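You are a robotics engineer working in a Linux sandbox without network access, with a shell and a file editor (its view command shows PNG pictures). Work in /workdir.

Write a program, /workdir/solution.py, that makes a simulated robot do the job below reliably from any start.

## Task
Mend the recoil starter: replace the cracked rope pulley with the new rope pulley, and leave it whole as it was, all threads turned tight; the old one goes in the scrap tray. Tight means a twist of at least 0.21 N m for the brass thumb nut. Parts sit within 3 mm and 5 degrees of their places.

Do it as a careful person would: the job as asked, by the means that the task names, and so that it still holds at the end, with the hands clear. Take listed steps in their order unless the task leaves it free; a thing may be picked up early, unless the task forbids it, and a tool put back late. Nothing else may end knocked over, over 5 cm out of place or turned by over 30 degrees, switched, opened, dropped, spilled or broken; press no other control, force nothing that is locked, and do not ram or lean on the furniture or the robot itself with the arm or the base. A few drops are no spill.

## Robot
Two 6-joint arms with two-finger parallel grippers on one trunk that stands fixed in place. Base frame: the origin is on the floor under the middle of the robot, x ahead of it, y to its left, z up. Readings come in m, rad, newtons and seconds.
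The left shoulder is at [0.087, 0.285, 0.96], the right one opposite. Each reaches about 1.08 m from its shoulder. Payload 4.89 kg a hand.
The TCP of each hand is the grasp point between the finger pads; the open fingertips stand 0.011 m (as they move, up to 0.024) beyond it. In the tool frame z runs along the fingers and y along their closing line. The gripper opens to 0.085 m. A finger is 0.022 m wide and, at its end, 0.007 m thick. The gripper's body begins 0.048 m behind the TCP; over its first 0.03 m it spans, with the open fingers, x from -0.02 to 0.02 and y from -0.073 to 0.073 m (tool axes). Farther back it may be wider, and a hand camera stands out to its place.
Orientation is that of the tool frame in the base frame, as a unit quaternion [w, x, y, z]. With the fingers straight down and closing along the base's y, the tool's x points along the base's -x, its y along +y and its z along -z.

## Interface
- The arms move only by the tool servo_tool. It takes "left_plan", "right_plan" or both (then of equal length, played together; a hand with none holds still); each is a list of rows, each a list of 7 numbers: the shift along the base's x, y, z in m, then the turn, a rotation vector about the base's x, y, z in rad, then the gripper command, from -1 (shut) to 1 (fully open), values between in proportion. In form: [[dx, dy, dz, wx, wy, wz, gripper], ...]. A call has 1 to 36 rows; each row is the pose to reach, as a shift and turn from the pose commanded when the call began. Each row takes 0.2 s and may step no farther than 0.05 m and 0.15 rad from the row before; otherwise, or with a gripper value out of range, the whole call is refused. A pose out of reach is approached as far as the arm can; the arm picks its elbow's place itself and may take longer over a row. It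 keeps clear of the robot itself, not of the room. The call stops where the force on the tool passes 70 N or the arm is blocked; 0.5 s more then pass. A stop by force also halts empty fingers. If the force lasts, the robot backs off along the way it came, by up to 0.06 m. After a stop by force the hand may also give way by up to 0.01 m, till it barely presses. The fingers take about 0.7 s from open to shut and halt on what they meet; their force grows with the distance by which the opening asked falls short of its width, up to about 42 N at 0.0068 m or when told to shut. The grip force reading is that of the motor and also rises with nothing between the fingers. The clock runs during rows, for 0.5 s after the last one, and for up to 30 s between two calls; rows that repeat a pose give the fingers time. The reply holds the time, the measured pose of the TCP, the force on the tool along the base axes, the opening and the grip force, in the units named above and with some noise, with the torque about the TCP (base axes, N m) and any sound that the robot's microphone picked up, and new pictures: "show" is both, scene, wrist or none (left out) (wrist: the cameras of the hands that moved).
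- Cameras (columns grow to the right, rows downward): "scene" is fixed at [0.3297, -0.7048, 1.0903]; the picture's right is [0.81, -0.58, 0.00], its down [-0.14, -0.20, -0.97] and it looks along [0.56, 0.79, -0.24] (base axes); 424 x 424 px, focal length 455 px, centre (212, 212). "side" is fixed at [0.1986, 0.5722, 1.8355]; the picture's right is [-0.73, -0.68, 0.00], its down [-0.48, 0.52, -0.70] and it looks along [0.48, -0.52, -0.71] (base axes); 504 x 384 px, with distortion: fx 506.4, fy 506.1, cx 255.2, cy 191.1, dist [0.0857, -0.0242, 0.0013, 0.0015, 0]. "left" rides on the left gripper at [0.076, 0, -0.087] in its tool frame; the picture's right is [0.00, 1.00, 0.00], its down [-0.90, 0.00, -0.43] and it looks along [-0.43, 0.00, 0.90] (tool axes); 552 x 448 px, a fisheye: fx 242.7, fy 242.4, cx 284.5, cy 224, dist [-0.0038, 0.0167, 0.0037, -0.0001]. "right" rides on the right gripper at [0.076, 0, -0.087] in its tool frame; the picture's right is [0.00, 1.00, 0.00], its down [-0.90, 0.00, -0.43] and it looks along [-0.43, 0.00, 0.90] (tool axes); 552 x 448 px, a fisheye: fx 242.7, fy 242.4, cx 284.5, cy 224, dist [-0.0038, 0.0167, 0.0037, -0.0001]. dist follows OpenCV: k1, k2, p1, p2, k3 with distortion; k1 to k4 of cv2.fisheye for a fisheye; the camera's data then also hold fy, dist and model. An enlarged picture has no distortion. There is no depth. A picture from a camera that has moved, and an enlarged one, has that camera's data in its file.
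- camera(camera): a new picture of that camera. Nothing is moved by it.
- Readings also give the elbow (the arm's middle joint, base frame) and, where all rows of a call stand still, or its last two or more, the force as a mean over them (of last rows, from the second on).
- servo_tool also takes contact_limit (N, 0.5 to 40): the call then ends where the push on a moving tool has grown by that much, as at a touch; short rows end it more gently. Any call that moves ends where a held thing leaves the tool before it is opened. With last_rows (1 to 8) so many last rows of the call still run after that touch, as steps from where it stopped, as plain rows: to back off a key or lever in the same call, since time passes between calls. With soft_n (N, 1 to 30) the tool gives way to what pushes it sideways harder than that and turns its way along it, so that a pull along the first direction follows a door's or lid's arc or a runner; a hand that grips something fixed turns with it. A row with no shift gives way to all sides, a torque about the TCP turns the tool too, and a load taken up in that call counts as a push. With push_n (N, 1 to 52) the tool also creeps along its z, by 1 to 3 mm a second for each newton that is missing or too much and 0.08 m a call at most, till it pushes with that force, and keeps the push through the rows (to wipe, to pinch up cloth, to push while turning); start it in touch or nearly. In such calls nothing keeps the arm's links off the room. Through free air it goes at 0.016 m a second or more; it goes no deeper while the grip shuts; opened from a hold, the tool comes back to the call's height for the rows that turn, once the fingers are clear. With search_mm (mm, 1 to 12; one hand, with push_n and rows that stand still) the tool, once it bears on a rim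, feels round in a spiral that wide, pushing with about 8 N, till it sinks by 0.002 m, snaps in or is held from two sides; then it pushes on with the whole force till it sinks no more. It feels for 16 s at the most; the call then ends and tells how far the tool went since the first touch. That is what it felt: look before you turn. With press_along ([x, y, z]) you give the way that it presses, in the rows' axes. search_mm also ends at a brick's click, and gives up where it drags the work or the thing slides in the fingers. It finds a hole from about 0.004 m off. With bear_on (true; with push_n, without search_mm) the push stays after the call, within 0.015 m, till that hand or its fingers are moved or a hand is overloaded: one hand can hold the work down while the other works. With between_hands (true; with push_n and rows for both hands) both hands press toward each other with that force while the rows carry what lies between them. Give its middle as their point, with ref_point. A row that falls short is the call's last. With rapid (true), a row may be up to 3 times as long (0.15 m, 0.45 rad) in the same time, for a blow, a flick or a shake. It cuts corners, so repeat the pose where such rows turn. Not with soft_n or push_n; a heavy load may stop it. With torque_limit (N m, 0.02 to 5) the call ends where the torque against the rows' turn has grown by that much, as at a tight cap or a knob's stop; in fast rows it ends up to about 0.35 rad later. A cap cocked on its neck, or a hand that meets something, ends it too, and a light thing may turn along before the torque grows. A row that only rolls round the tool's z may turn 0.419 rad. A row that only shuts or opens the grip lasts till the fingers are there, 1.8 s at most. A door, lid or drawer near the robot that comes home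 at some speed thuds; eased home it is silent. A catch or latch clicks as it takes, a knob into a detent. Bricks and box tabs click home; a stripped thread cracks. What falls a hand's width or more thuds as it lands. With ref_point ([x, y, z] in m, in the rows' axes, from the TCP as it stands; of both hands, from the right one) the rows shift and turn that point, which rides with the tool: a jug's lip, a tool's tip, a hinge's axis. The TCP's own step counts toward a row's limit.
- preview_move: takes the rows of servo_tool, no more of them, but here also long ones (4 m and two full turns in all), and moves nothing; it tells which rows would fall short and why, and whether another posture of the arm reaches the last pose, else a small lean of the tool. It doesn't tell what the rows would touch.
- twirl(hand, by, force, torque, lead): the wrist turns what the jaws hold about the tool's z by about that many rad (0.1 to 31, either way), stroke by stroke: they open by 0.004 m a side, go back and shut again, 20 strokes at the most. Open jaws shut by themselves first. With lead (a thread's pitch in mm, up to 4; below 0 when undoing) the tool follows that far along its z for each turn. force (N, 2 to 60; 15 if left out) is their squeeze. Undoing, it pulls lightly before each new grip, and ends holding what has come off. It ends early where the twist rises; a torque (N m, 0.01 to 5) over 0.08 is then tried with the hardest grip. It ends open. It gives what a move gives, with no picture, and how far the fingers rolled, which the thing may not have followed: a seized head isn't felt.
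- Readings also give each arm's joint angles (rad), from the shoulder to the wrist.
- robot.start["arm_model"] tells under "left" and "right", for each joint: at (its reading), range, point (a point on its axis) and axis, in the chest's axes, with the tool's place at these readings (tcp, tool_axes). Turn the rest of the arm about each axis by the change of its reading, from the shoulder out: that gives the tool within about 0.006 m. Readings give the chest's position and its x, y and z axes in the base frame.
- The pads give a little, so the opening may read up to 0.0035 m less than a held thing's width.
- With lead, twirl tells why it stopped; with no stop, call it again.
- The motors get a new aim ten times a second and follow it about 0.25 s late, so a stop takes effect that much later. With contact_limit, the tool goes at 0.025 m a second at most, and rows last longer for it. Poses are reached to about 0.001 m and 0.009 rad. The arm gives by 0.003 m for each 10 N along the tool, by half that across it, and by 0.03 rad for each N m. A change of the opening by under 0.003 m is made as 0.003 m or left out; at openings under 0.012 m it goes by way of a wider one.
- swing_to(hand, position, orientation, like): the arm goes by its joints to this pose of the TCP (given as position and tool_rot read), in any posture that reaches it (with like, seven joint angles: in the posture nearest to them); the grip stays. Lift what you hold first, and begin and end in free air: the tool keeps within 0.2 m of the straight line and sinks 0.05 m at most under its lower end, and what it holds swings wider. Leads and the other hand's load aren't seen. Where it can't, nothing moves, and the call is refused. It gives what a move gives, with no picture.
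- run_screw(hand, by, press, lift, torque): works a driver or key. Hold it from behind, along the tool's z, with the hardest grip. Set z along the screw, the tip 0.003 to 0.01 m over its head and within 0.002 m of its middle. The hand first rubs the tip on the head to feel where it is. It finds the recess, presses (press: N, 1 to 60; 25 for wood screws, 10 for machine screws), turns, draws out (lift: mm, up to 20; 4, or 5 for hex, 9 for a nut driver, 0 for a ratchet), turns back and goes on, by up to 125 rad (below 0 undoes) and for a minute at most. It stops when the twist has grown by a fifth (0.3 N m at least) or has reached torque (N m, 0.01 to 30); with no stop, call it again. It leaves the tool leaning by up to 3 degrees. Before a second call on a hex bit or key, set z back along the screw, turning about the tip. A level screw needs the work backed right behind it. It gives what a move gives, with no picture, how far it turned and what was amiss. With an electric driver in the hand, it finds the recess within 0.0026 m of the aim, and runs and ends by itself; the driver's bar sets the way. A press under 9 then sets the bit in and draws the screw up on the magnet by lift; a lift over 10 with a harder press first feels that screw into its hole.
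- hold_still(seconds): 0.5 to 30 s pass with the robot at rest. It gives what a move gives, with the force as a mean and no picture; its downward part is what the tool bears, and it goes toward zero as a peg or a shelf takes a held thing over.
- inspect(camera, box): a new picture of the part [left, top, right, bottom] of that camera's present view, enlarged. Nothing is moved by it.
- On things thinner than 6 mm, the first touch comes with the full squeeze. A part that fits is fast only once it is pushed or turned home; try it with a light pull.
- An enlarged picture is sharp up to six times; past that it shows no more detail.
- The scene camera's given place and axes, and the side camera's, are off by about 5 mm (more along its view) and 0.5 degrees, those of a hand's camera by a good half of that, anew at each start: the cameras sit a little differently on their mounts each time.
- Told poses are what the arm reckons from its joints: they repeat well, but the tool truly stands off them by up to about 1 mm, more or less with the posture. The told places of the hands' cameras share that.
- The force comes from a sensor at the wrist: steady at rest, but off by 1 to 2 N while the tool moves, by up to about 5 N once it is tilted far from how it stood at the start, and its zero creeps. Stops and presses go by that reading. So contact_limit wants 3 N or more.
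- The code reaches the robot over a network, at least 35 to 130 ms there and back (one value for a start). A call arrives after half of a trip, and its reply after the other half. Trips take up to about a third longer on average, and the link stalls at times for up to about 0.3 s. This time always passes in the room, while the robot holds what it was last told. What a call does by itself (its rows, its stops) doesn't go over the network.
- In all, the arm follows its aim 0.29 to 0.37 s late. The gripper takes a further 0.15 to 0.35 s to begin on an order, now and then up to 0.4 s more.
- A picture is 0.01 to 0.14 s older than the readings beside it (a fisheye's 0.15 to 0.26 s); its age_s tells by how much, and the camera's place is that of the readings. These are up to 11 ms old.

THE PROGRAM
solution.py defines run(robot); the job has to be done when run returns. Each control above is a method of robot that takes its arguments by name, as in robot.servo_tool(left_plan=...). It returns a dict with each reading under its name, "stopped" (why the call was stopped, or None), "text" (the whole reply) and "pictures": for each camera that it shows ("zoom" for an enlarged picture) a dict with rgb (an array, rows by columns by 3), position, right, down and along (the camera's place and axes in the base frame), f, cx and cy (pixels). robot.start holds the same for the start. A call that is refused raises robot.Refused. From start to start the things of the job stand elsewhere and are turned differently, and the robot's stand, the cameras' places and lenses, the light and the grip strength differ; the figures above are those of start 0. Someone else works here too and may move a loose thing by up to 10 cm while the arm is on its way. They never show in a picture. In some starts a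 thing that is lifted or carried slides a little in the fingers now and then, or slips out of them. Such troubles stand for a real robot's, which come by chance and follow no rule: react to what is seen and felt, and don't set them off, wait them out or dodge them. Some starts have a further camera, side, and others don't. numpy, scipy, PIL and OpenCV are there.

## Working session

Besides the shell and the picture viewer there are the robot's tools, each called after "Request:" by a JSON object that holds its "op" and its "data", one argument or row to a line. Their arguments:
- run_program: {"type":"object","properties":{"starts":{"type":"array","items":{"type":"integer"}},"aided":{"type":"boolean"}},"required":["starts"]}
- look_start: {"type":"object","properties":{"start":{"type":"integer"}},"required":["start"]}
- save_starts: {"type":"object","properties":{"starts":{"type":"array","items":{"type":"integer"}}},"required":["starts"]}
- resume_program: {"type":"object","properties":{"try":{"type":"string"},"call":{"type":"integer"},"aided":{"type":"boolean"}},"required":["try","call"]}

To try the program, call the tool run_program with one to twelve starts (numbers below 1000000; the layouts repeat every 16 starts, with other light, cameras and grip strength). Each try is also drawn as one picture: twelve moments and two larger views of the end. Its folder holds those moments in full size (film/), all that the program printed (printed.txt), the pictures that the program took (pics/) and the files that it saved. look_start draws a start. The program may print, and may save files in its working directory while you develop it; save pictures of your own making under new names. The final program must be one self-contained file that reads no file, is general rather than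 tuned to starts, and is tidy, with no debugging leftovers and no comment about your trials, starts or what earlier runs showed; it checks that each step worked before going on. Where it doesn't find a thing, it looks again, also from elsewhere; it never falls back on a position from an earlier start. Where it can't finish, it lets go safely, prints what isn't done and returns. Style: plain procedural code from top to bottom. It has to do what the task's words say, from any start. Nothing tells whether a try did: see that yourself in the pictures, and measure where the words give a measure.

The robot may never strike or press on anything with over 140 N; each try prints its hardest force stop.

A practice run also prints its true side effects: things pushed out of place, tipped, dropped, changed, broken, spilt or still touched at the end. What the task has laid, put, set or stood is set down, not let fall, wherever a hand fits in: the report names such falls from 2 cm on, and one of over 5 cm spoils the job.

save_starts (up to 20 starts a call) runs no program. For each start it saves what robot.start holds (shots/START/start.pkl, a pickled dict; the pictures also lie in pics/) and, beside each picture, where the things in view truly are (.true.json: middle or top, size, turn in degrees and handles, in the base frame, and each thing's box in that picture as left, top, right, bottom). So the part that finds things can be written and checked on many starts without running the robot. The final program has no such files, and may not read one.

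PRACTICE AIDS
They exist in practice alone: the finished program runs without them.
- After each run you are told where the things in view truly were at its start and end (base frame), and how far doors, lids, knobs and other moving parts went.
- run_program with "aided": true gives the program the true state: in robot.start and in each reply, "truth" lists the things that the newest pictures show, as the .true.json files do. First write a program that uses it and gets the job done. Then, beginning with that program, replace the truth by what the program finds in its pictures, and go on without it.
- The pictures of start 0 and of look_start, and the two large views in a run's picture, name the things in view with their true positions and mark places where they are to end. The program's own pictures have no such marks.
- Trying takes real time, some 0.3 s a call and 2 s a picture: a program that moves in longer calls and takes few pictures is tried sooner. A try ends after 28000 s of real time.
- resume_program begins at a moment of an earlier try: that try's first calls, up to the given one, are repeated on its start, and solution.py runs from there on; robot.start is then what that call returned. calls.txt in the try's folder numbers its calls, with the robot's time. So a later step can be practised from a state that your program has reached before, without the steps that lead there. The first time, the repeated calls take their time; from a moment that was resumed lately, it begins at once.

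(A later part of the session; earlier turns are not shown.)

```bash
cd /workdir && sed -n 430,841p dev/p2.py
```

```text
        set_fingers(hand, hand.grip.opening)
        raise Trouble("the fingers did not close on it properly")
    hand.held, hand.hold, thing.lost = thing, inv(hand.pose) @ thing.pose, False


def check_hold(hand):
    """Measure how the held thing sits in the fingers."""
    confirm(hand, hand.held, 8 * MM)
    hand.hold = inv(hand.pose) @ hand.held.pose


def carry(job, hand, pose):
    """Lift the held thing and bring it over this pose, keeping it just clear of what is below."""
    thing, goal = hand.held, pose @ inv(hand.hold)
    thing.mounted = False
    drop = hand.pose[2, 3] - thing.pose[2, 3] + thing.shape.radius * np.sin(tilt_of(thing.pose))

    def floor(position):
        level = level_at(job, thing, position[None], thing.shape.radius + 0.025, 1)[0]
        return max(level + 8 * MM, job.starter.pose[2, 3] + 0.018) + drop

    height = floor(hand.pose[:3, 3]) - hand.pose[2, 3]
    if height > 2 * MM and rise(hand, height, contact_limit=10):
        raise Trouble("it is caught on something")
    thing.failed_grips = []
    move(hand, raised(goal, floor(goal[:3, 3]) - goal[2, 3]), 0.015, floor)


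def carrying_pose(hand, position, yaw=0.0):
    """The held thing's pose at this position, level and turned so that the tool has this yaw or,
    where the tool leans, so that it leans outward."""
    tool = upright(position) @ inv(hand.hold)
    if tool[2, 2] > -0.998:
        return upright(position, bearing(hand, frame(position)) - np.arctan2(tool[1, 2], tool[0, 2]))
    return upright(position, yaw - yaw_of(tool))


def lower_onto(hand, pose, slack):
    """Lower the held thing till it stands at this pose; tell whether it does."""
    for _ in range(2):
        check_hold(hand)
        goal = pose @ inv(hand.hold)
        sink(hand, raised(goal, slack + 4 * MM), 5 * MM)
        if abs(sink(hand, raised(goal, -slack - 2 * MM), 2 * MM) - slack - 2 * MM) < slack:
            return True
    return False


def release(hand, level):
    """Let go, back off and see that the thing stands at this level as it was set."""
    thing, hand.held = hand.held, None
    set_fingers(hand, hand.grip.opening)
    rise(hand, HOVER)
    thing.pose = upright((*thing.pose[:2, 3], level), yaw_of(thing.pose))
    confirm(hand, thing, 0.015)


def beside_starter(job):
    return job.starter.pose[:2, 3] + (-0.04, 0.15)


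def park(job, hand, hands=()):
    """Set the held thing on the bench, on the hand's side or where all these hands reach it.
    A thing that lies is set aslant, where the wrist can come at it from every side."""
    thing = hand.held
    near = beside_starter(job) if hand is job.left and not hands else thing.pose[:2, 3] * (1, 0.5)
    place = free_spot(job, thing, hands or [hand], near, max(thing.shape.radius + 8 * MM, 0.055))
    spot = carrying_pose(hand, place, np.pi / 4 if thing.shape.tipping else 0)
    carry(job, hand, spot)
    if not lower_onto(hand, spot, 4 * MM if hand.grip.usual else 10 * MM):
        job.obstacles.append(make_thing("obstacle", [NUT], place))
        raise Trouble("the spot on the bench is not free")
    release(hand, place[2])


def tip_over(job, hand):
    """Turn the held thing past its balance on the bench, so that it settles on its next face.
    Tells whether its hold is fit for that."""
    thing, shape = hand.held, hand.held.shape
    if not shape.tipping or not hand.grip.usual:
        return False
    goal = tool_pose((0, 0, 0), np.pi / 2, -shape.tipping[1])
    up = (goal @ hand.hold)[2, :3]
    if up[2] > np.cos(sum(shape.tipping) - 0.12) or (shape.period and up[1] > -0.8):
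        return False
    place = free_spot(job, thing, [hand], beside_starter(job), 0.075)
    carry(job, hand, carrying_pose(hand, place, np.pi / 2))
    check_hold(hand)
    points = apply(goal @ hand.hold, shape.edges[:, :3])
    goal[:3, 3] = place - (*points[:, :2].mean(axis=0), points[:, 2].min())
    travel(hand, raised(goal, 0.04))
    sink(hand, raised(goal, 8 * MM), 5 * MM)
    sink(hand, raised(goal, -6 * MM), 2 * MM)
    hand.held, thing.lost = None, True
    set_fingers(hand, hand.grip.opening)
    move(hand, tool_pose(place + (0, 0, 0.12), np.pi / 2))
    return True


def take(job, hand, thing, least_lean=0.0):
    """Take the thing upright and by its usual width, first setting it right on the bench if need be."""
    for _ in range(8):
        reach_for(job, hand, thing, least_lean)
        if thing.shape is NUT and (thing.mounted or apart(thing.pose, job.starter.pose) < 5 * MM):
            unscrew(hand, thing)
        else:
            close_on(hand, thing)
        if thing.shape is thing.shapes[0] and hand.grip.usual:
            return
        if not tip_over(job, hand):
            park(job, hand)
            thing.lost = True
    raise Trouble("it cannot be stood upright")


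def hand_over(job, thing, giver, taker):
    map_bench(job)
    withdraw(taker)
    take(job, giver, thing)
    park(job, giver, [giver, taker])
    withdraw(giver)


def fetch(job, thing, seat):
    """Take the thing and carry it over its seat, given in the housing's frame. Returns the seat."""
    hand, period = job.left, thing.shapes[0].period

    def seat_pose():
        pose = job.starter.pose @ seat
        turn = yaw_of(thing.pose) - yaw_of(hand.pose) - yaw_of(pose)
        return pose @ upright((0, 0, 0), turn - wrap(turn, period) if period else turn)

    if not thing.lost:
        find_from_above(job, hand, job.starter)
    take(job, hand, thing)
    carry(job, hand, seat_pose())
    confirm(hand, job.starter, 8 * MM)
    return seat_pose()


def slide_on(hand, seat, depth):
    """Slide the held thing down its pin, whose top is depth over the seat, feeling round for it."""
    for x, y in ((0, 0), (0, 0), (1, 0), (-1, 0), (0, 1), (0, -1), (2, 0), (-2, 0)):
        check_hold(hand)
        if tilt_of(hand.held.pose) > 8 * DEG:
            raise Trouble("it has turned in the fingers")
        goal = seat @ inv(hand.hold) @ frame((0.8 * MM * x, 0.8 * MM * y, 0))
        entry = raised(goal, depth + 3 * MM)
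        if hand.pose[2, 3] > entry[2, 3] + 5 * MM:
            move(hand, raised(goal, hand.pose[2, 3] - goal[2, 3]))
            sink(hand, entry, 5 * MM)
        move(hand, entry)
        if sink(hand, raised(goal, -3 * MM), 2 * MM, 5.0) < 4.5 * MM:
            return
        rise(hand, max(entry[2, 3] - hand.pose[2, 3], 2 * MM))
    raise Trouble("it does not go onto its pin")


def check_seated(thing, seat):
    off = inv(seat) @ thing.pose
    turned = abs(wrap(yaw_of(off), thing.shape.period)) if thing.shape.period else 0
    if norm(off[:3, 3]) > 2 * MM or max(tilt_of(off), turned) > 3.5 * DEG:
        raise Trouble("it does not sit on its seat")


# ---------------------------------------------------------------- the nut

PITCH = 1.25 * MM
STROKE = 2 * WRIST_RANGE
TIGHT = 0.33           # N m aimed at
TIGHT_ENOUGH = 0.25


def regrip_nut(hand, nut, stud, wrist, squeeze):
    """Let go of the nut on the stud, turn the wrist back to this angle and take the nut again.
    Returns the twist that the sensor read while the fingers were free."""
    nut.pose = upright((*stud[:2, 3], nut.pose[2, 3]))
    if hand.held:
        hand.held = None
        set_fingers(hand, 0.038)
    roll(hand, wrist - hand.wrist)
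    position = grip_pose(hand, nut, hand.grip, 0)[:3, 3]
    move(hand, tool_pose(position, yaw_of(hand.pose)))
    zero = hand.twist
    close_on(hand, nut, squeeze)
    return zero


def holds_fast(hand):
    """Pull lightly to feel whether the held nut is on its thread."""
    start = hand.pose[2, 3]
    servo(hand, [[0, 0, min(k, 4) * MM, 0, 0, 0] for k in range(1, 7)], contact_limit=TOUCH + 1)
    return hand.pose[2, 3] - start < 2 * MM


def unscrew(hand, nut):
    stud, nut.mounted = nut.pose, True
    for _ in range(12):
        regrip_nut(hand, nut, stud, -WRIST_RANGE, 8 * MM)
        roll(hand, STROKE, PITCH * STROKE / (2 * np.pi) + 0.7 * MM)
        if not holds_fast(hand):
            nut.mounted = False
            return
    raise Trouble("it does not come off")


def run_down(hand):
    """One stroke down the thread; tells whether the nut has met its seat."""
    angle = -WRIST_RANGE - hand.wrist
    return roll(hand, angle, PITCH * angle / (2 * np.pi), torque_limit=0.1)


def start_thread(job, hand, nut):
    seat = fetch(job, nut, frame((0, 0, STUD_TOP)))
    check_hold(hand)
    middle = apply(hand.hold, np.array([0, 0, NUT.height / 2]))
    if norm(middle[:2]) > 1.5 * MM or tilt_of(nut.pose) > 2.5 * DEG:
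        raise Trouble("it sits askew in the fingers")
    roll(hand, WRIST_RANGE - hand.wrist)
    goal = upright(seat[:3, 3], yaw_of(nut.pose)) @ inv(hand.hold)
    move(hand, raised(goal, 4 * MM))
    sink(hand, raised(goal, -4 * MM), 2 * MM)
    servo(hand, [[0, 0, -MM, 0, 0, 0]] * 2)
    run_down(hand)
    if not holds_fast(hand):
        raise Trouble("the thread did not catch")
    nut.mounted = True


def tighten(hand, nut, stud):
    """Turn the seated nut in small steps till the twist is enough."""
    for _ in range(3):
        zero = regrip_nut(hand, nut, stud, hand.wrist + (60 if hand.wrist < 0 else -60) * DEG, 1.0)
        most = 0.0
        for _ in range(25):
            servo(hand, [[0, 0, 0, 0, 0, -0.03]] * 3)
            most = max(most, hand.twist - zero)
            if most > TIGHT:
                break
        if most > TIGHT_ENOUGH:
            return
    raise Trouble("it does not get tight")


# ---------------------------------------------------------------- the steps of the job

def survey(job):
    """Find the starter, measure it and the left camera, and find the tray and the new pulley."""
    left, starter = job.left, job.starter
    if not left.calibrated:
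        search(job, left, starter, 0.3)
        calibrate(job, left, starter, lambda: tool_pose(starter.pose[:3, 3] + (0, 0, 0.13), 0), 0, STARTER.height)
        starter.shapes, starter.shape = [HOUSING], HOUSING
        starter.pose = upright(starter.pose[:3, 3], wrap(yaw_of(starter.pose), np.pi))
    map_bench(job)
    job.off_board = job.room
    withdraw(left)
    for thing in (job.tray, job.new):
        search(job, job.right, thing, 0.3)
    withdraw(job.right)


def find_mounted(job, thing):
    """Measure the starter, and with it the parts that have not been taken off yet."""
    if thing.mounted:
        find_from_above(job, job.left, job.starter)
        for part in job.parts:
            if part.mounted:
                part.pose = job.starter.pose @ part.seat


def take_off(job, thing):
    find_mounted(job, thing)
    take(job, job.left, thing)
    park(job, job.left)


def scrap_old_pulley(job):
    old, tray, hand, other = job.old, job.tray, job.left, job.right
    find_mounted(job, old)
    if lean_for(hand, tray.pose) > max(0.35, lean_for(other, tray.pose)):
        hand, other = other, hand
    if lean_for(hand, old.pose) > 0.35 or (hand is job.right and apart(old.pose, job.starter.pose) < 0.1):
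        hand_over(job, old, other, hand)
    withdraw(other)
    if not old.lost:
        find_from_above(job, hand, tray)
    take(job, hand, old, lean_for(hand, tray.pose))
    carry(job, hand, carrying_pose(hand, tray.pose[:3, 3]))
    confirm(hand, tray, 0.012)
    floor = carrying_pose(hand, tray.pose[:3, 3] + (0, 0, TRAY_FLOOR))
    if not lower_onto(hand, floor, 5 * MM):
        raise Trouble("it does not reach the tray's floor")
    release(hand, floor[2, 3])
    confirm(hand, tray, 0.012)
    if apart(tray.pose, old.pose) > 0.025:
        raise Trouble("it is not in the tray")


def fit_new_pulley(job):
    hand, new = job.left, job.new
    if lean_for(hand, new.pose) > 0:
        hand_over(job, new, job.right, hand)
    withdraw(job.right)
    seat = fetch(job, new, PULLEY_SEAT)
    slide_on(hand, seat, PLATE_SEAT[2, 3] - PULLEY_SEAT[2, 3])
    release(hand, seat[2, 3])
    check_seated(new, seat)


def fit_pawl(job, pawl):
    hand, new = job.left, job.new
    fetch(job, pawl, pawl.seat)
    new.pose = job.starter.pose @ PULLEY_SEAT
    confirm(hand, new, 5 * MM)
    seat = new.pose @ inv(PULLEY_SEAT) @ pawl.seat
    slide_on(hand, seat, 9 * MM)
    release(hand, seat[2, 3])
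    check_seated(pawl, seat)


def fit_plate(job):
    hand = job.left
    seat = fetch(job, job.plate, PLATE_SEAT)
    slide_on(hand, seat, STUD_TOP - PLATE_SEAT[2, 3])
    release(hand, seat[2, 3])
    check_seated(job.plate, seat)


def fit_nut(job):
    hand, nut = job.left, job.nut
    if nut.mounted:
        find_from_above(job, hand, job.starter)
        reach_for(job, hand, nut)
    else:
        start_thread(job, hand, nut)
    seat = job.starter.pose @ NUT_SEAT
    for _ in range(12):
        regrip_nut(hand, nut, seat, WRIST_RANGE, 5.5 * MM)
        if run_down(hand) and nut.pose[2, 3] < seat[2, 3] + 4 * MM:
            break
    else:
        raise Trouble("it does not run down to its seat")
    tighten(hand, nut, seat)
    release(hand, seat[2, 3])
    check_seated(nut, seat)


def free_hand(job, hand):
    """Set down whatever the hand holds and get the hand up."""
    for _ in range(2):
        if hand.held and not hand.held.mounted:
            attempt(job, "set it down", park, hand)
    if hand.held and not hand.held.mounted:
        sink(hand, raised(hand.pose, -0.15), 5 * MM)
        hand.held.lost = True
    hand.held = None
    if hand.pose[2, 3] < job.starter.pose[2, 3] + 0.125:
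        set_fingers(hand, max(hand.width + 0.012, 0.04))
        rise(hand, job.starter.pose[2, 3] + 0.13 - hand.pose[2, 3])


def attempt(job, name, step, *arguments):
    """Do a step and tell whether it went well."""
    try:
        step(job, *arguments)
        return True
    except (Trouble, job.robot.Refused) as trouble:
        print(f"Trying to {name}: {trouble}.")
        return False


def persist(job, name, step, *arguments):
    """Do a step, beginning it again after any trouble. Tells whether it got done."""
    for _ in range(8):
        if attempt(job, name, step, *arguments):
            return True
        for hand in (job.left, job.right):
            attempt(job, f"free the {hand.name} hand", free_hand, hand)
    return False


def make_job(robot):
    job = SimpleNamespace(robot=robot, left=make_hand(robot, "left"), right=make_hand(robot, "right"),
                          obstacles=[])
    ahead = np.array([0.85, 0, 0.75])
    job.starter = make_thing("starter", [STARTER], ahead + (0, 0.2, 0))
    job.tray = make_thing("scrap tray", [TRAY], ahead + (0, -0.1, 0))
    job.new = make_thing("new pulley", [NEW_PULLEY], ahead + (0, -0.15, 0))
    job.old = make_thing("cracked pulley", [OLD_PULLEY], seat=PULLEY_SEAT)
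    job.nut = make_thing("thumb nut", [NUT, NUT_ON_SIDE, NUT_UPSIDE_DOWN], seat=NUT_SEAT)
    job.plate = make_thing("friction plate", [PLATE, PLATE_UPSIDE_DOWN], seat=PLATE_SEAT)
    job.pawls = [make_thing(f"{name} pawl", [PAWL, PAWL_ON_SIDE, PAWL_UPSIDE_DOWN], seat=PULLEY_SEAT @ seat)
                 for name, seat in zip(("near", "far"), PAWL_SEATS)]
    job.parts = [job.new, job.old, job.nut, job.plate, *job.pawls]
    return job


def run(robot):
    job = make_job(robot)
    steps = [("find the parts", survey),
             *[(f"take off the {part.name}", take_off, part) for part in (job.nut, job.plate, *job.pawls)],
             ("lay the cracked pulley in the tray", scrap_old_pulley),
             ("fit the new pulley", fit_new_pulley),
             *[(f"fit the {pawl.name}", fit_pawl, pawl) for pawl in job.pawls],
             ("fit the friction plate", fit_plate),
             ("fit and tighten the thumb nut", fit_nut)]
    while steps and persist(job, *steps[0]):
        steps.pop(0)
    for hand in (job.left, job.right):
        persist(job, "withdraw", lambda job: withdraw(hand))
    print("Not done: " + "; ".join(step[0] for step in steps) if steps else "The starter is mended.")
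```

```bash
cd /workdir && cat tools/lb.sh tools/lg.sh tools/sum.sh tools/vv.py; for s in 22 23 24 26 29; do echo == $s; grep -n "INJECTED\|TROUBLE" runs/030_start$s/log.txt | awk '!seen[$0]++' | cut -c1-140 | head -14; done
```

```text
#!/bin/sh
# brief log: lb.sh RUN START FROM TO [width]
awk -v a=$3 -v b=$4 '$1>=a && $1<=b' runs/$1_start$2/log.txt | sed 's/stopped in row/STOP/; s/(\(left\|right\) hand): the force on the tool changed.*//; s/{.contact_limit.: /CL/; s/  */ /g; s/y-0.0/y0/g; s/, /,/g; s/ guess ([^)]*)//; s/ Tz [-0-9.]*//' | awk '{k=$0; sub(/^[0-9]+ [0-9.]+ /,"",k)} /> (free_hand|carry|lower_onto|reach_for|release)/ {next} / \. [lr] / && !/STOP/ && !(pc) {next} {pc=/> close_on/} k!=l {print $1, k} {l=k}' | cut -c1-${5:-165}
#!/bin/sh
# lg.sh RUN START FROM TO
awk -v a=$3 -v b=$4 '$1>=a && $1<=b' runs/$1_start$2/log.txt | sed 's/stopped in row/STOP/; s/(\(left\|right\) hand): the force on the tool changed.*//; s/{.contact_limit.: /CL/; s/  */ /g; s/y-0.0/y0/g; s/, /,/g' | cut -c1-${5:-175}
#!/bin/sh
# summary of a run: troubles, sounds, weak or missing fits
for d in runs/$1_start*; do echo "== $d $(tail -1 $d/log.txt | cut -c1-11)"; grep "TROUBLE\|sound\|heard\|-> None\|Error" $d/log.txt | awk '{k=$1" "$3} k!=l {print} {l=k}' | sed 's/  */ /g' | cut -c1-${2:-170} | head -${3:-12}; done
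import sys; sys.path[:0]=['dev','tools']
from v import *
ims=[]
for a in sys.argv[2:]:
    s,ns=a.split(':'); D=load('runs/%s_start%s'%(sys.argv[1],s))
    for n in map(int,ns.split(',')):
        for d in [d for d in D if d.n==n][:1]:
            v=mkview(d); sh=getattr(p1,d.shape); sc=500/v.image.shape[1]
            im=draw(v,sh,d.pose if d.pose is not None else d.guess,sc,col=(0,255,0) if d.pose is not None else (0,0,255))
            cv2.putText(im,'s%s %d %s'%(s,d.n,d.shape),(5,18),0,0.55,(255,255,0),1); ims.append(im)
sheet(ims,min(len(ims),3),500,'/tmp/v.png')
== 22
104: 87  177.8    !! INJECTED DROP thumb nut row 1 of 3
106: 89  181.4    ! TROUBLE carry dropped for the test
107: 89  181.4   ! TROUBLE park dropped for the test
170:134  271.5    !! INJECTED DROP friction plate row 2 of 4
172:136  275.3    ! TROUBLE carry dropped for the test
173:136  275.3   ! TROUBLE park dropped for the test
282:213  410.1   !! INJECTED DROP cracked pulley row 3 of 17
284:215  414.2   ! TROUBLE carry dropped for the test
319:244  477.6     ! TROUBLE search the cracked pulley is nowhere to be seen
320:244  477.6    ! TROUBLE reach_for the cracked pulley is nowhere to be seen
321:244  477.6   ! TROUBLE take the cracked pulley is nowhere to be seen
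352:269  539.9     ! TROUBLE search the cracked pulley is nowhere to be seen
353:269  539.9    ! TROUBLE reach_for the cracked pulley is nowhere to be seen
354:269  539.9   ! TROUBLE take the cracked pulley is nowhere to be seen
== 23
106: 89  175.0    !! INJECTED DROP thumb nut row 4 of 15
108: 91  179.1    ! TROUBLE carry dropped for the test
109: 91  179.1   ! TROUBLE park dropped for the test
195:149  289.2    !! INJECTED DROP friction plate row 1 of 17
197:151  292.7    ! TROUBLE carry dropped for the test
198:151  292.7   ! TROUBLE park dropped for the test
348:265  510.5     !! INJECTED DROP cracked pulley row 1 of 17
350:267  514.0     ! TROUBLE carry dropped for the test
351:267  514.0    ! TROUBLE park dropped for the test
352:267  514.0   ! TROUBLE hand_over dropped for the test
384:293  579.0      ! TROUBLE search the cracked pulley is nowhere to be seen
385:293  579.0     ! TROUBLE reach_for the cracked pulley is nowhere to be seen
386:293  579.0    ! TROUBLE take the cracked pulley is nowhere to be seen
387:293  579.0   ! TROUBLE hand_over the cracked pulley is nowhere to be seen
== 24
106: 89  173.5    !! INJECTED DROP thumb nut row 5 of 15
108: 91  177.9    ! TROUBLE carry dropped for the test
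109: 91  177.9   ! TROUBLE park dropped for the test
165:127  245.5    !! INJECTED DROP friction plate row 2 of 4
167:129  249.3    ! TROUBLE carry dropped for the test
168:129  249.3   ! TROUBLE park dropped for the test
276:205  376.8   !! INJECTED DROP cracked pulley row 3 of 5
278:207  380.8   ! TROUBLE carry dropped for the test
349:261  464.9     !! INJECTED DROP new pulley row 2 of 10
351:263  468.7     ! TROUBLE carry dropped for the test
352:263  468.7    ! TROUBLE park dropped for the test
353:263  468.7   ! TROUBLE hand_over dropped for the test
468:349  611.5   !! INJECTED DROP friction plate row 1 of 3
470:351  615.1   ! TROUBLE carry dropped for the test
== 26
112: 95  182.8    !! INJECTED DROP thumb nut row 7 of 15
114: 97  187.6    ! TROUBLE carry dropped for the test
115: 97  187.6   ! TROUBLE park dropped for the test
138:111  215.8    ! TROUBLE reach_for it is no longer between the fingers
139:111  215.8   ! TROUBLE take it is no longer between the fingers
197:149  280.1    !! INJECTED DROP friction plate row 5 of 15
199:151  284.4    ! TROUBLE carry dropped for the test
200:151  284.4   ! TROUBLE park dropped for the test
314:230  416.4   !! INJECTED DROP cracked pulley row 1 of 3
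316:232  420.0   ! TROUBLE carry dropped for the test
== 29
106: 89  178.4    !! INJECTED DROP thumb nut row 6 of 15
108: 91  183.0    ! TROUBLE carry dropped for the test
109: 91  183.0   ! TROUBLE park dropped for the test
166:128  253.2    !! INJECTED DROP friction plate row 2 of 15
168:130  257.0    ! TROUBLE carry dropped for the test
169:130  257.0   ! TROUBLE park dropped for the test
222:177  370.8     ! TROUBLE search the friction plate is nowhere to be seen
223:177  370.8    ! TROUBLE reach_for the friction plate is nowhere to be seen
224:177  370.8   ! TROUBLE take the friction plate is nowhere to be seen
273:220  481.6     ! TROUBLE search the friction plate is nowhere to be seen
274:220  481.6    ! TROUBLE reach_for the friction plate is nowhere to be seen
275:220  481.6   ! TROUBLE take the friction plate is nowhere to be seen
324:263  591.7     ! TROUBLE search the friction plate is nowhere to be seen
325:263  591.7    ! TROUBLE reach_for the friction plate is nowhere to be seen
```

```bash
cd /workdir && tools/lb.sh 030 22 205 232 200; echo; tools/lb.sh 030 26 226 262 200; echo; tools/lb.sh 030 29 128 145 200
```

```text
206 locate OLD_PULLEY -> (903.6 238.5 765.6 y0.7 t0.0) s0.76 true (904 239 766 y-90 t0)
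210 locate OLD_PULLEY -> (903.5 238.5 765.6 y0.7 t0.0) s0.72 true (904 239 766 y-90 t0)
211 > close_on left cracked pulley
212 . l (904.0 238.8 804.9 y0.5 t0.3) w58.0 F [-1.5,-0.5,2.9] j0.07 
213 !! INJECTED DROP cracked pulley row 3 of 17
215 ! TROUBLE carry dropped for the test
215 > take left cracked pulley 
215 > search left cracked pulley 
218 recognise OLD_PULLEY(888.2 162.7 775.4 y78.1 t30.3)s0.60 true (887 153 740 y-85 t31)
220 recognise true (887 153 740 y-85 t31)
225 recognise OLD_PULLEY(887.4 162.7 775.4 y5.7 t30.7)s0.80 true (887 153 740 y-85 t31)
227 recognise true (887 153 740 y-85 t31)
230 recognise OLD_PULLEY(887.7 163.2 775.2 y-19.2 t30.3)s0.62 true (887 153 740 y-85 t31)
232 recognise true (887 153 740 y-85 t31)

227 locate OLD_PULLEY -> (854.8 188.0 765.8 y-0.9 t0.0) s0.75 true (855 189 766 y-90 t0)
228 > close_on left cracked pulley
229 . l (854.9 188.5 804.9 y-1.3 t0.2) w58.0 F [-0.5,0.2,1.0] j0.10 
230 !! INJECTED DROP cracked pulley row 1 of 3
232 ! TROUBLE carry dropped for the test
232 > take left cracked pulley 
232 > search left cracked pulley 
235 recognise OLD_PULLEY(854.5 188.6 766.4 y-0.2 t0.0)s0.74 true (855 189 766 y-90 t0)
237 recognise OLD_PULLEY(855.6 188.1 766.4 y-0.2 t0.0)s0.78 true (855 189 766 y-90 t0)
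239 locate OLD_PULLEY -> (854.3 188.5 766.4 y-0.2 t0.0) s0.82 true (855 189 766 y-90 t0)
243 locate OLD_PULLEY -> (854.0 188.5 766.4 y-0.2 t0.0) s0.72 true (855 189 766 y-90 t0)
244 > close_on left cracked pulley
245 . l (854.4 188.4 805.5 y-0.2 t0.4) w58.0 F [0.4,0.8,0.3] j0.12 
248 locate TRAY -> (851.8 186.8 745.8 y-89.5 t0.0) s0.81 true (865 -31 746 y-90 t0)
249 locate OLD_PULLEY -> (852.5 185.7 839.5 y-0.3 t0.1) s0.79 true (855 189 766 y-90 t0)
250 . l (852.1 186.9 848.2 y-0.2 t0.4) w58.0 F [-0.2,0.3,1.3] j0.12 CL3.0} STOP 9 
251 . l (852.2 186.9 848.2 y0.3 t0.4) w58.0 F [-0.2,0.5,1.3] j0.13 CL3.0} STOP 3 
252 locate OLD_PULLEY -> (851.8 186.4 809.1 y0.2 t0.0) s0.81 true (855 189 766 y-90 t0)
253 . l (852.1 186.9 848.2 y0.3 t0.4) w58.0 F [-0.3,0.0,1.4] j0.13 CL3.0} STOP 2 
254 . l (852.1 186.9 848.2 y0.3 t0.4) w58.0 F [-0.3,0.4,1.2] j0.13 CL3.0} STOP 3 
254 > park left
257 locate OLD_PULLEY -> (855.6 447.1 763.7 y-0.3 t0.1) s0.85 true (855 189 766 y-90 t0)
259 . l (855.5 447.7 779.4 y-0.2 t0.4) w58.0 F [-0.4,-0.5,1.2] j-0.21 CL3.0} STOP 7 
262 locate OLD_PULLEY -> (855.7 447.0 739.8 y-0.2 t0.0) s0.91 true (855 189 766 y-90 t0)

128 !! INJECTED DROP friction plate row 2 of 15
130 ! TROUBLE carry dropped for the test
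130 ! TROUBLE park dropped for the test
132 > take left friction plate
132 > search left friction plate 
135 recognise PLATE(852.8 235.4 794.8 y3.5 t33.0)s0.75 true (855 238 768 y-128 t39)
137 recognise true (855 238 768 y-128 t39)
140 recognise PLATE(854.1 234.7 792.0 y-2.4 t37.4)s0.82 PLATE(809.0 356.4 775.0 y-0.4 t28.6)s0.55 PLATE_UPSIDE_DOWN(800.4 252.7 750.0 y0.0 t0.0)s0.51 true (855 238 768 y-128 t39)
142 recognise true (855 238 768 y-128 t39)
```

```bash
cd /workdir && ls runs/030_start22 runs/030_start22/film; grep -n "STOP\|stopped" runs/030_start23/log.txt | cut -c1-220 | tail -12; grep -n "TROUBLE" runs/030_start24/log.txt | tail -22 | cut -c1-120
```

```text
runs/030_start22:
calls.txt
film
film.png
log.txt
pics
printed.txt
solution.py
views.pkl

runs/030_start22/film:
00_0s.png
01_39s.png
02_67s.png
03_105s.png
04_147s.png
05_217s.png
06_269s.png
07_380s.png
08_528s.png
09_704s.png
10_787s.png
11_874s.png
73: 63  116.9   . l (855.7 189.8 853.0 y158.0 t0.1) w27.6 F [0.8, -0.6, -1.3] Tz 0.03 j2.88 {'contact_limit': 4.0} stopped in row 2 (left hand): the force on the tool changed by as much as was asked; the commanded pose n
80: 69  130.0   . l (855.3 189.9 854.1 y158.5 t0.2) w27.6 F [0.7, -0.5, -0.9] Tz -0.01 j2.88 {'contact_limit': 4.0} stopped in row 3 (left hand): the force on the tool changed by as much as was asked; the commanded pose 
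87: 75  143.7   . l (855.5 190.1 854.9 y158.0 t0.1) w27.6 F [-0.6, -0.9, -1.5] Tz 0.0 j2.88 {'contact_limit': 4.0} stopped in row 4 (left hand): the force on the tool changed by as much as was asked; the commanded pose n
94: 81  157.4   . l (855.6 190.3 856.3 y157.9 t0.2) w27.6 F [-0.4, -0.2, -1.9] Tz 0.0 j2.88 {'contact_limit': 4.0} stopped in row 4 (left hand): the force on the tool changed by as much as was asked; the commanded pose n
144:113  228.1     . l (820.4 352.3 767.7 y0.1 t0.6) w27.3 F [0.4, -0.3, 0.1] Tz 0.01 j-0.09 {'contact_limit': 3.0} stopped in row 10 (left hand): the force on the tool changed by as much as was asked; the commanded pose
172:134  268.2    . l (814.7 352.7 766.9 y0.2 t0.4) w27.3 F [0.3, 0.3, 0.4] Tz 0.0 j-0.09 {'contact_limit': 3.0} stopped in row 7 (left hand): the force on the tool changed by as much as was asked; the commanded pose now
262:203  407.2    . l (748.0 363.8 768.2 y-0.1 t0.3) w23.1 F [-0.3, -0.3, -0.4] Tz -0.01 j-0.11 {'contact_limit': 3.0} stopped in row 7 (left hand): the force on the tool changed by as much as was asked; the commanded po
289:222  438.8    . l (883.1 368.2 765.5 y-1.4 t0.6) w32.7 F [0.0, -0.3, 0.3] Tz -0.01 j-0.13 {'contact_limit': 3.0} stopped in row 7 (left hand): the force on the tool changed by as much as was asked; the commanded pose
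318:243  473.9    . l (831.8 419.7 765.8 y0.6 t0.3) w32.7 F [0.2, -0.2, 0.3] Tz -0.03 j-0.16 {'contact_limit': 3.0} stopped in row 7 (left hand): the force on the tool changed by as much as was asked; the commanded pose 
392:294  583.3    . r (703.0 -218.1 1005.7 y2.9 t10.8) w84.3 F [-2.3, -9.0, 0.4] Tz 0.31 j-0.05  stopped in row 11 (right hand): the force on the tool passed its limit at 70 N (the readings are from after th 
399:295  584.5    . r (727.4 -190.5 1001.7 y6.6 t13.3) w84.9 F [-0.6, -5.4, -0.2] Tz 0.1 j-0.02  stopped in row 4 (left hand): the force on the tool passed its limit at 93 N (the readings are from after the  
413:297  587.0    . r (744.1 -165.7 997.1 y2.8 t12.3) w84.3 F [-2.8, -8.7, 0.7] Tz 0.29 j-0.12  stopped in row 3 (right hand): the force on the tool passed its limit at 74 N (the readings are from after the 
108: 91  177.9    ! TROUBLE carry dropped for the test
109: 91  177.9   ! TROUBLE park dropped for the test
167:129  249.3    ! TROUBLE carry dropped for the test
168:129  249.3   ! TROUBLE park dropped for the test
278:207  380.8   ! TROUBLE carry dropped for the test
351:263  468.7     ! TROUBLE carry dropped for the test
352:263  468.7    ! TROUBLE park dropped for the test
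353:263  468.7   ! TROUBLE hand_over dropped for the test
470:351  615.1   ! TROUBLE carry dropped for the test
523:388  680.2    ! TROUBLE carry dropped for the test
524:388  680.2   ! TROUBLE start_thread dropped for the test
558:413  727.5   ! TROUBLE start_thread the thread did not catch
```

```bash
cd /workdir && tools/lg.sh 030 23 290 300 150; echo; tools/lg.sh 030 24 384 436 170; tail -30 runs/030_start24/log.txt | cut -c1-170 | sed 's/  */ /g'
```

```text
290 572.6 . l (729.3 465.3 995.7 y0.0 t11.6) w68.4 F [0.6,-0.3,-0.5] Tz -0.02 j-0.28 
291 572.6 recognise true (821 185 757 y-86 t58)
292 579.0 . l (691.7 -103.1 995.8 y0.0 t11.6) w68.4 F [0.2,-0.1,-0.2] Tz -0.02 j0.55 
293 579.0 recognise true (821 185 757 y-86 t58)
293 579.0 ! TROUBLE search the cracked pulley is nowhere to be seen
293 579.0 ! TROUBLE reach_for the cracked pulley is nowhere to be seen
293 579.0 ! TROUBLE take the cracked pulley is nowhere to be seen
293 579.0 ! TROUBLE hand_over the cracked pulley is nowhere to be seen
293 579.0 > free_hand left
293 579.0 > free_hand right
293 579.0 > hand_over cracked pulley left right
293 579.0 > map_bench 
294 583.3 . r (703.0 -218.1 1005.7 y2.9 t10.8) w84.3 F [-2.3,-9.0,0.4] Tz 0.31 j-0.05 STOP 11 (right hand): the force on the tool passed its limit at 
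294 583.3 ! TROUBLE map_bench the right hand cannot get there
294 583.3 ! TROUBLE hand_over the right hand cannot get there
294 583.3 > free_hand left
294 583.3 > free_hand right
294 583.3 > hand_over cracked pulley left right
294 583.3 > map_bench 
295 584.5 . r (727.4 -190.5 1001.7 y6.6 t13.3) w84.9 F [-0.6,-5.4,-0.2] Tz 0.1 j-0.02 STOP 4 (left hand): the force on the tool passed its limit at 93
295 584.5 ! TROUBLE map_bench the right hand cannot get there
295 584.5 ! TROUBLE hand_over the right hand cannot get there
295 584.5 > free_hand left
295 584.5 > free_hand right
295 584.5 > hand_over cracked pulley left right
295 584.5 > map_bench 
296 586.0 . r (741.2 -171.2 999.4 y2.3 t12.0) w81.3 F [-27.6,-48.9,8.9] Tz 2.88 j-0.13 
296 586.0 ! TROUBLE map_bench the right hand cannot get there
296 586.0 ! TROUBLE hand_over the right hand cannot get there
296 586.0 > free_hand left
296 586.0 > free_hand right
296 586.0 > hand_over cracked pulley left right
296 586.0 > map_bench 
297 587.0 . r (744.1 -165.7 997.1 y2.8 t12.3) w84.3 F [-2.8,-8.7,0.7] Tz 0.29 j-0.12 STOP 3 (right hand): the force on the tool passed its limit at 74
297 587.0 ! TROUBLE map_bench the right hand cannot get there
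297 587.0 ! TROUBLE hand_over the right hand cannot get there
297 587.0 > free_hand left
297 587.0 > free_hand right
297 587.0 > hand_over cracked pulley left right
297 587.0 > map_bench 
298 588.3 . r (745.0 -163.8 997.1 y-0.4 t11.5) w82.8 F [-6.4,-19.5,2.8] Tz 0.72 j-0.19 
300 591.2 . l (789.7 257.4 980.6 y8.5 t9.2) w68.4 F [0.0,-0.5,-0.3] Tz 0.01 j0.17 
300 591.2 ! TROUBLE map_bench the left hand cannot get there
300 591.2 ! TROUBLE hand_over the left hand cannot get there
300 591.2 > free_hand left
300 591.2 > free_hand right
300 591.2 > hand_over cracked pulley left right
300 591.2 > map_bench 

384 671.8 . l (814.9 401.6 765.5 y-0.1 t0.0) w45.1 F [-0.7,-0.3,1.1] Tz 0.01 j-0.15 
384 671.8 > close_on left thumb nut
385 673.3 . l (814.9 401.5 765.5 y0.3 t0.0) w27.2 F [-0.7,-1.0,1.1] Tz 0.0 j-0.15 
385 673.3 > carry left 
386 675.4 . l (814.6 401.6 789.5 y0.3 t0.0) w27.2 F [-0.2,-0.7,-0.1] Tz 0.0 j-0.15 CL10} 
386 675.4 !! INJECTED DROP thumb nut row 7 of 15
388 680.2 . l (844.4 276.3 864.9 y0.0 t0.1) w38.4 F [-0.6,0.0,0.0] Tz 0.01 j0.01 
388 680.2 ! TROUBLE carry dropped for the test
388 680.2 ! TROUBLE start_thread dropped for the test
388 680.2 > free_hand left
389 681.7 . l (844.4 276.5 864.9 y0 t0.0) w50.6 F [-0.7,-0.1,0.2] Tz 0.01 j0.01 
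390 683.0 . l (844.4 276.4 876.0 y0 t0.0) w50.6 F [-0.3,-0.7,0.0] Tz 0.01 j0.01 
390 683.0 > free_hand right
390 683.0 > start_thread left thumb nut
390 683.0 > take left thumb nut
390 683.0 > reach_for left thumb nut 
390 683.0 > search left thumb nut 
391 684.9 . l (844.8 276.4 955.7 y0 t0.0) w50.6 F [-0.5,-0.3,0.1] Tz -0.01 j0.01 
392 686.6 . l (763.6 276.5 995.4 y0 t11.4) w50.6 F [0.5,-0.5,1.0] Tz 0.01 j0.01 
393 686.6 recognise NUT(827.5 372.6 745.3 y0.0 t0.0)s0.93 true (833 376 740 y177 t180)
394 695.1 . l (827.7 372.9 890.6 y-0.1 t0.1) w50.6 F [-0.2,-0.5,0.7] Tz 0.02 j-0.12 
395 695.1 recognise NUT(830.8 375.2 739.4 y0.0 t0.0)s0.84 true (833 376 740 y177 t180)
396 699.1 . l (831.5 375.2 826.0 y-0.1 t0.1) w50.6 F [-0.2,0.6,1.5] Tz 0.0 j-0.12 
397 699.1 locate NUT guess (830.8 375.2 739.4 y0.0 t0.0) -> (830.5 375.1 739.4 y0.0 t0.0) s0.80 true (833 376 740 y177 t180)
398 701.3 . l (831.5 375.2 826.2 y0.5 t0.0) w44.5 F [-0.6,0.2,1.3] Tz 0.01 j-0.11 
399 702.6 . l (830.3 375.3 811.1 y0.5 t0.0) w44.5 F [-0.7,-0.3,0.3] Tz 0.01 j-0.11 
400 705.7 . l (830.5 374.9 766.1 y-0.1 t0.1) w44.5 F [-0.5,-0.4,0.4] Tz 0.02 j-0.12 CL3.0} 
401 705.7 locate NUT guess (830.5 375.1 739.4 y0.0 t0.0) -> (831.8 375.0 736.6 y0.0 t0.0) s0.70 true (833 376 740 y177 t180)
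402 707.5 . l (831.8 374.6 765.2 y-0.1 t0.1) w44.5 F [-0.5,-0.9,0.4] Tz 0.02 j-0.12 
402 707.5 > close_on left thumb nut
403 709.0 . l (831.8 374.5 765.4 y-0.1 t0.0) w28.2 F [-0.7,-0.3,0.8] Tz 0.01 j-0.12 
403 709.0 > carry left 
404 711.2 . l (832.3 375.6 792.2 y-0.1 t0.1) w28.2 F [-0.3,-0.4,-0.6] Tz 0.0 j-0.12 CL10} 
405 714.5 . l (853.7 238.0 868.5 y-0.1 t0.1) w28.2 F [-0.5,0.2,-0.2] Tz 0.01 j0.06 
406 714.5 locate HOUSING guess (853.4 238.8 745.3 y0.2 t0.0) -> (853.6 238.5 745.3 y0.2 t0.0) s0.95 true (855 239 746 y-90 t0)
407 714.5 locate NUT guess (853.7 238.5 839.7 y0 t0.1) -> (853.9 237.5 839.7 y0 t0.1) s0.60 true (855 238 843 y176 t180)
408 717.5 . l (853.9 238.2 868.5 y161.8 t0.3) w28.2 F [-0.7,-0.3,0.0] Tz 0.0 j2.88 
409 718.8 . l (854.0 238.2 864.2 y161.8 t0.3) w28.2 F [-0.4,-1.0,-0.4] Tz 0.01 j2.88 
410 720.7 . l (853.6 237.7 857.3 y161.8 t0.3) w28.2 F [-0.1,-0.5,1.4] Tz 0.01 j2.88 CL3.0} STOP 7 
411 721.9 . l (853.6 237.7 857.2 y161.8 t0.3) w28.2 F [-0.4,-0.7,3.5] Tz 0.0 j2.88 
412 725.6 . l (854.7 239.2 855.3 y-168.4 t0.3) w28.2 F [3.7,2.1,-0.1] Tz 0.01 j-2.88 {'torque_limit': 0.1} 
413 727.5 . l (853.6 237.5 859.4 y-168.2 t0.2) w28.2 F [-0.4,-0.9,0.0] Tz 0.0 j-2.88 CL4.0} 
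413 727.5 ! TROUBLE start_thread the thread did not catch
413 727.5 > free_hand left
413 727.5 > park left
413 727.5 > carry left 
414 729.0 . l (853.7 237.4 868.1 y-168.2 t0.2) w28.2 F [0.1,-0.1,-0.9] Tz 0.0 j-2.88 CL10} 
415 731.3 . l (853.6 237.5 867.7 y-0.5 t0.1) w28.2 F [-0.1,0.0,-0.2] Tz 0.01 j0.05 
416 735.2 . l (748.7 396.7 791.8 y0 t0.1) w28.2 F [0.0,-0.4,-0.4] Tz 0.0 j-0.16 
416 735.2 > lower_onto left 
417 735.2 locate NUT guess (749.0 396.2 763.0 y0.1 t0.1) -> (748.6 396.2 763.0 y0.1 t0.1) s0.70 true (750 397 766 y176 t180)
418 737.5 . l (749.0 396.5 776.3 y0 t0.1) w28.2 F [0.2,-0.6,0.4] Tz 0.0 j-0.16 CL3.0} 
419 739.9 . l (749.5 396.9 765.4 y0 t0.1) w28.2 F [-0.4,-1.6,1.5] Tz 0.02 j-0.16 CL3.0} STOP 9 
419 739.9 > release left 
420 741.4 . l (749.5 396.9 765.4 y0 t0.1) w44.2 F [-0.5,-1.3,0.8] Tz 0.01 j-0.16 
421 743.1 . l (749.2 396.7 825.4 y0 t0.1) w44.2 F [-0.3,-0.3,-0.3] Tz -0.01 j-0.16 
422 743.1 locate NUT guess (749.4 396.4 739.3 y0.1 t0.0) -> (749.0 396.1 737.2 y0.1 t0.0) s0.77 true (751 397 740 y176 t180)
423 745.4 . l (749.3 396.7 825.4 y0 t0.1) w56.0 F [-0.6,-0.4,-0.2] Tz -0.01 j-0.16 
424 747.0 . l (749.3 397.0 874.8 y0 t0.1) w56.0 F [0.1,-0.9,0.3] Tz 0.0 j-0.16 
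424 747.0 > free_hand right
424 747.0 > start_thread left thumb nut
425 748.3 . l (749.4 396.9 890.8 y0 t0.1) w56.0 F [-0.2,-0.6,0.6] Tz -0.01 j-0.16 
426 750.6 . l (853.1 238.2 890.2 y0 t0.1) w56.0 F [-0.8,0.1,0.8] Tz 0.01 j0.06 
427 750.6 locate HOUSING guess (853.6 238.5 745.3 y0.2 t0.0) -> (853.4 238.8 745.3 y0.2 t0.0) s0.93 true (855 239 746 y-90 t0)
427 750.6 > take left thumb nut
427 750.6 > reach_for left thumb nut 
428 753.4 . l (749.0 396.1 824.3 y0 t0.1) w56.0 F [0.2,-0.4,0.7] Tz 0.01 j-0.16 
429 753.4 locate NUT guess (749.0 396.1 737.2 y0.1 t0.0) -> (749.0 396.2 737.2 y0.1 t0.0) s0.76 true (751 397 740 y176 t180)
430 755.7 . l (749.1 395.9 824.3 y0 t0.1) w44.2 F [0.3,-0.4,0.8] Tz 0.01 j-0.16 
431 757.0 . l (749.2 396.0 809.1 y0 t0.1) w44.2 F [-0.1,-0.3,0.4] Tz 0.01 j-0.16 
432 759.9 . l (749.3 396.2 764.5 y0 t0.1) w44.2 F [-0.6,-0.3,0.8] Tz 0.02 j-0.16 CL3.0} 
433 759.9 locate NUT guess (749.0 396.2 737.2 y0.1 t0.0) -> (749.0 396.3 737.2 y0.1 t0.0) s0.70 true (751 397 740 y176 t180)
434 761.6 . l (749.3 396.2 764.6 y0 t0.1) w44.2 F [-0.5,0.0,0.9] Tz 0.02 j-0.16 
434 761.6 > close_on left thumb nut
435 763.8 . l (749.3 396.2 764.7 y0 t0.1) w28.2 F [-0.2,-0.1,1.2] Tz 0.02 j-0.16 
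435 763.8 > carry left 
436 766.0 . l (748.9 396.1 790.0 y0 t0.1) w28.2 F [-0.2,-0.7,-0.3] Tz 0.0 j-0.16 CL10} 
845 1679.6 > close_on left thumb nut 
846 1681.1 . l (851.8 237.6 845.3 y161.7 t0.2) w27.2 F [-0.2, 0.1, 0.6] Tz 0.0 j2.88 
847 1684.8 . l (851.7 238.0 845.2 y-168.6 t0.3) w27.2 F [0.3, -0.1, 4.3] Tz 0.01 j-2.88 {'torque_limit': 0.1} 
848 1686.3 . l (851.6 237.9 844.3 y-168.6 t0.3) w38.4 F [-0.2, 0.1, 1.1] Tz 0.0 j-2.88 
849 1690.0 . l (851.6 238.0 844.0 y161.6 t0.1) w38.4 F [-0.5, -0.5, 1.0] Tz 0.0 j2.88 
850 1691.4 . l (851.8 238.0 844.9 y161.5 t0.1) w38.4 F [-0.8, -0.4, 1.1] Tz 0.0 j2.88 
850 1691.4 > close_on left thumb nut 
851 1692.9 . l (851.8 238.1 844.8 y161.5 t0.1) w27.2 F [-0.7, -0.4, 1.2] Tz 0.0 j2.88 
852 1696.6 . l (851.7 237.7 844.8 y-168.3 t0.1) w27.2 F [-0.2, 0.2, 3.8] Tz 0.02 j-2.88 {'torque_limit': 0.1} 
853 1698.1 . l (851.6 237.6 843.7 y-168.3 t0.1) w38.4 F [0.0, 0.1, 0.8] Tz 0.01 j-2.88 
854 1701.8 . l (851.6 237.9 843.8 y161.6 t0.3) w38.4 F [0.1, -1.2, 0.7] Tz 0.01 j2.88 
855 1703.2 . l (851.5 238.0 845.2 y161.4 t0.3) w38.4 F [-0.5, -0.9, 0.5] Tz 0.0 j2.88 
855 1703.2 > close_on left thumb nut 
856 1704.7 . l (851.5 237.9 845.3 y161.4 t0.4) w27.2 F [-0.3, -0.7, 1.2] Tz 0.0 j2.88 
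857 1708.8 . l (851.6 237.6 845.2 y-168.5 t0.2) w27.2 F [-0.4, -0.4, 3.8] Tz 0.01 j-2.88 {'torque_limit': 0.1} 
858 1710.3 . l (851.6 237.5 844.0 y-168.5 t0.1) w38.4 F [-0.1, -0.7, 0.8] Tz 0.0 j-2.88 
859 1714.0 . l (851.5 237.5 843.8 y161.9 t0.2) w38.4 F [0.0, -0.3, 1.0] Tz 0.01 j2.89 
860 1715.4 . l (851.5 237.6 844.9 y161.7 t0.1) w38.4 F [-0.3, -0.5, 0.8] Tz 0.01 j2.88 
860 1715.4 > close_on left thumb nut 
861 1716.9 . l (851.5 237.7 844.9 y161.7 t0.1) w27.2 F [0.0, -0.5, 1.0] Tz 0.01 j2.88 
862 1720.6 . l (851.5 237.3 844.8 y-168.4 t0.1) w27.2 F [0.1, -0.7, 4.0] Tz 0.02 j-2.88 {'torque_limit': 0.1} 
862 1720.6 > free_hand left
863 1722.1 . l (851.6 237.4 844.0 y-168.2 t0.2) w40.3 F [0.0, -0.9, 1.4] Tz 0.0 j-2.88 
864 1723.6 . l (851.8 237.1 874.8 y-168.2 t0.2) w40.3 F [-0.3, -0.9, 1.1] Tz -0.01 j-2.88 
864 1723.6 > free_hand right
864 1723.6 > persist withdraw 
865 1725.5 . l (851.9 237.2 955.0 y-168.2 t0.2) w40.3 F [-0.4, -0.3, 0.7] Tz -0.01 j-2.88 
866 1727.8 . l (852.0 237.2 955.2 y-0.1 t0.2) w40.3 F [0.3, -1.3, 0.6] Tz -0.01 j0.06 
867 1731.4 . l (509.8 420.0 1050.0 y-0.2 t0.2) w40.3 F [0.2, -0.4, 0.6] Tz 0.0 j-0.30 
867 1731.4 > persist withdraw 
```

```bash
cd /workdir && export OMP_NUM_THREADS=1 && python3 tools/vv.py 030 22:220,225 29:137,140 23:272,274
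```

```text
(no output)
```

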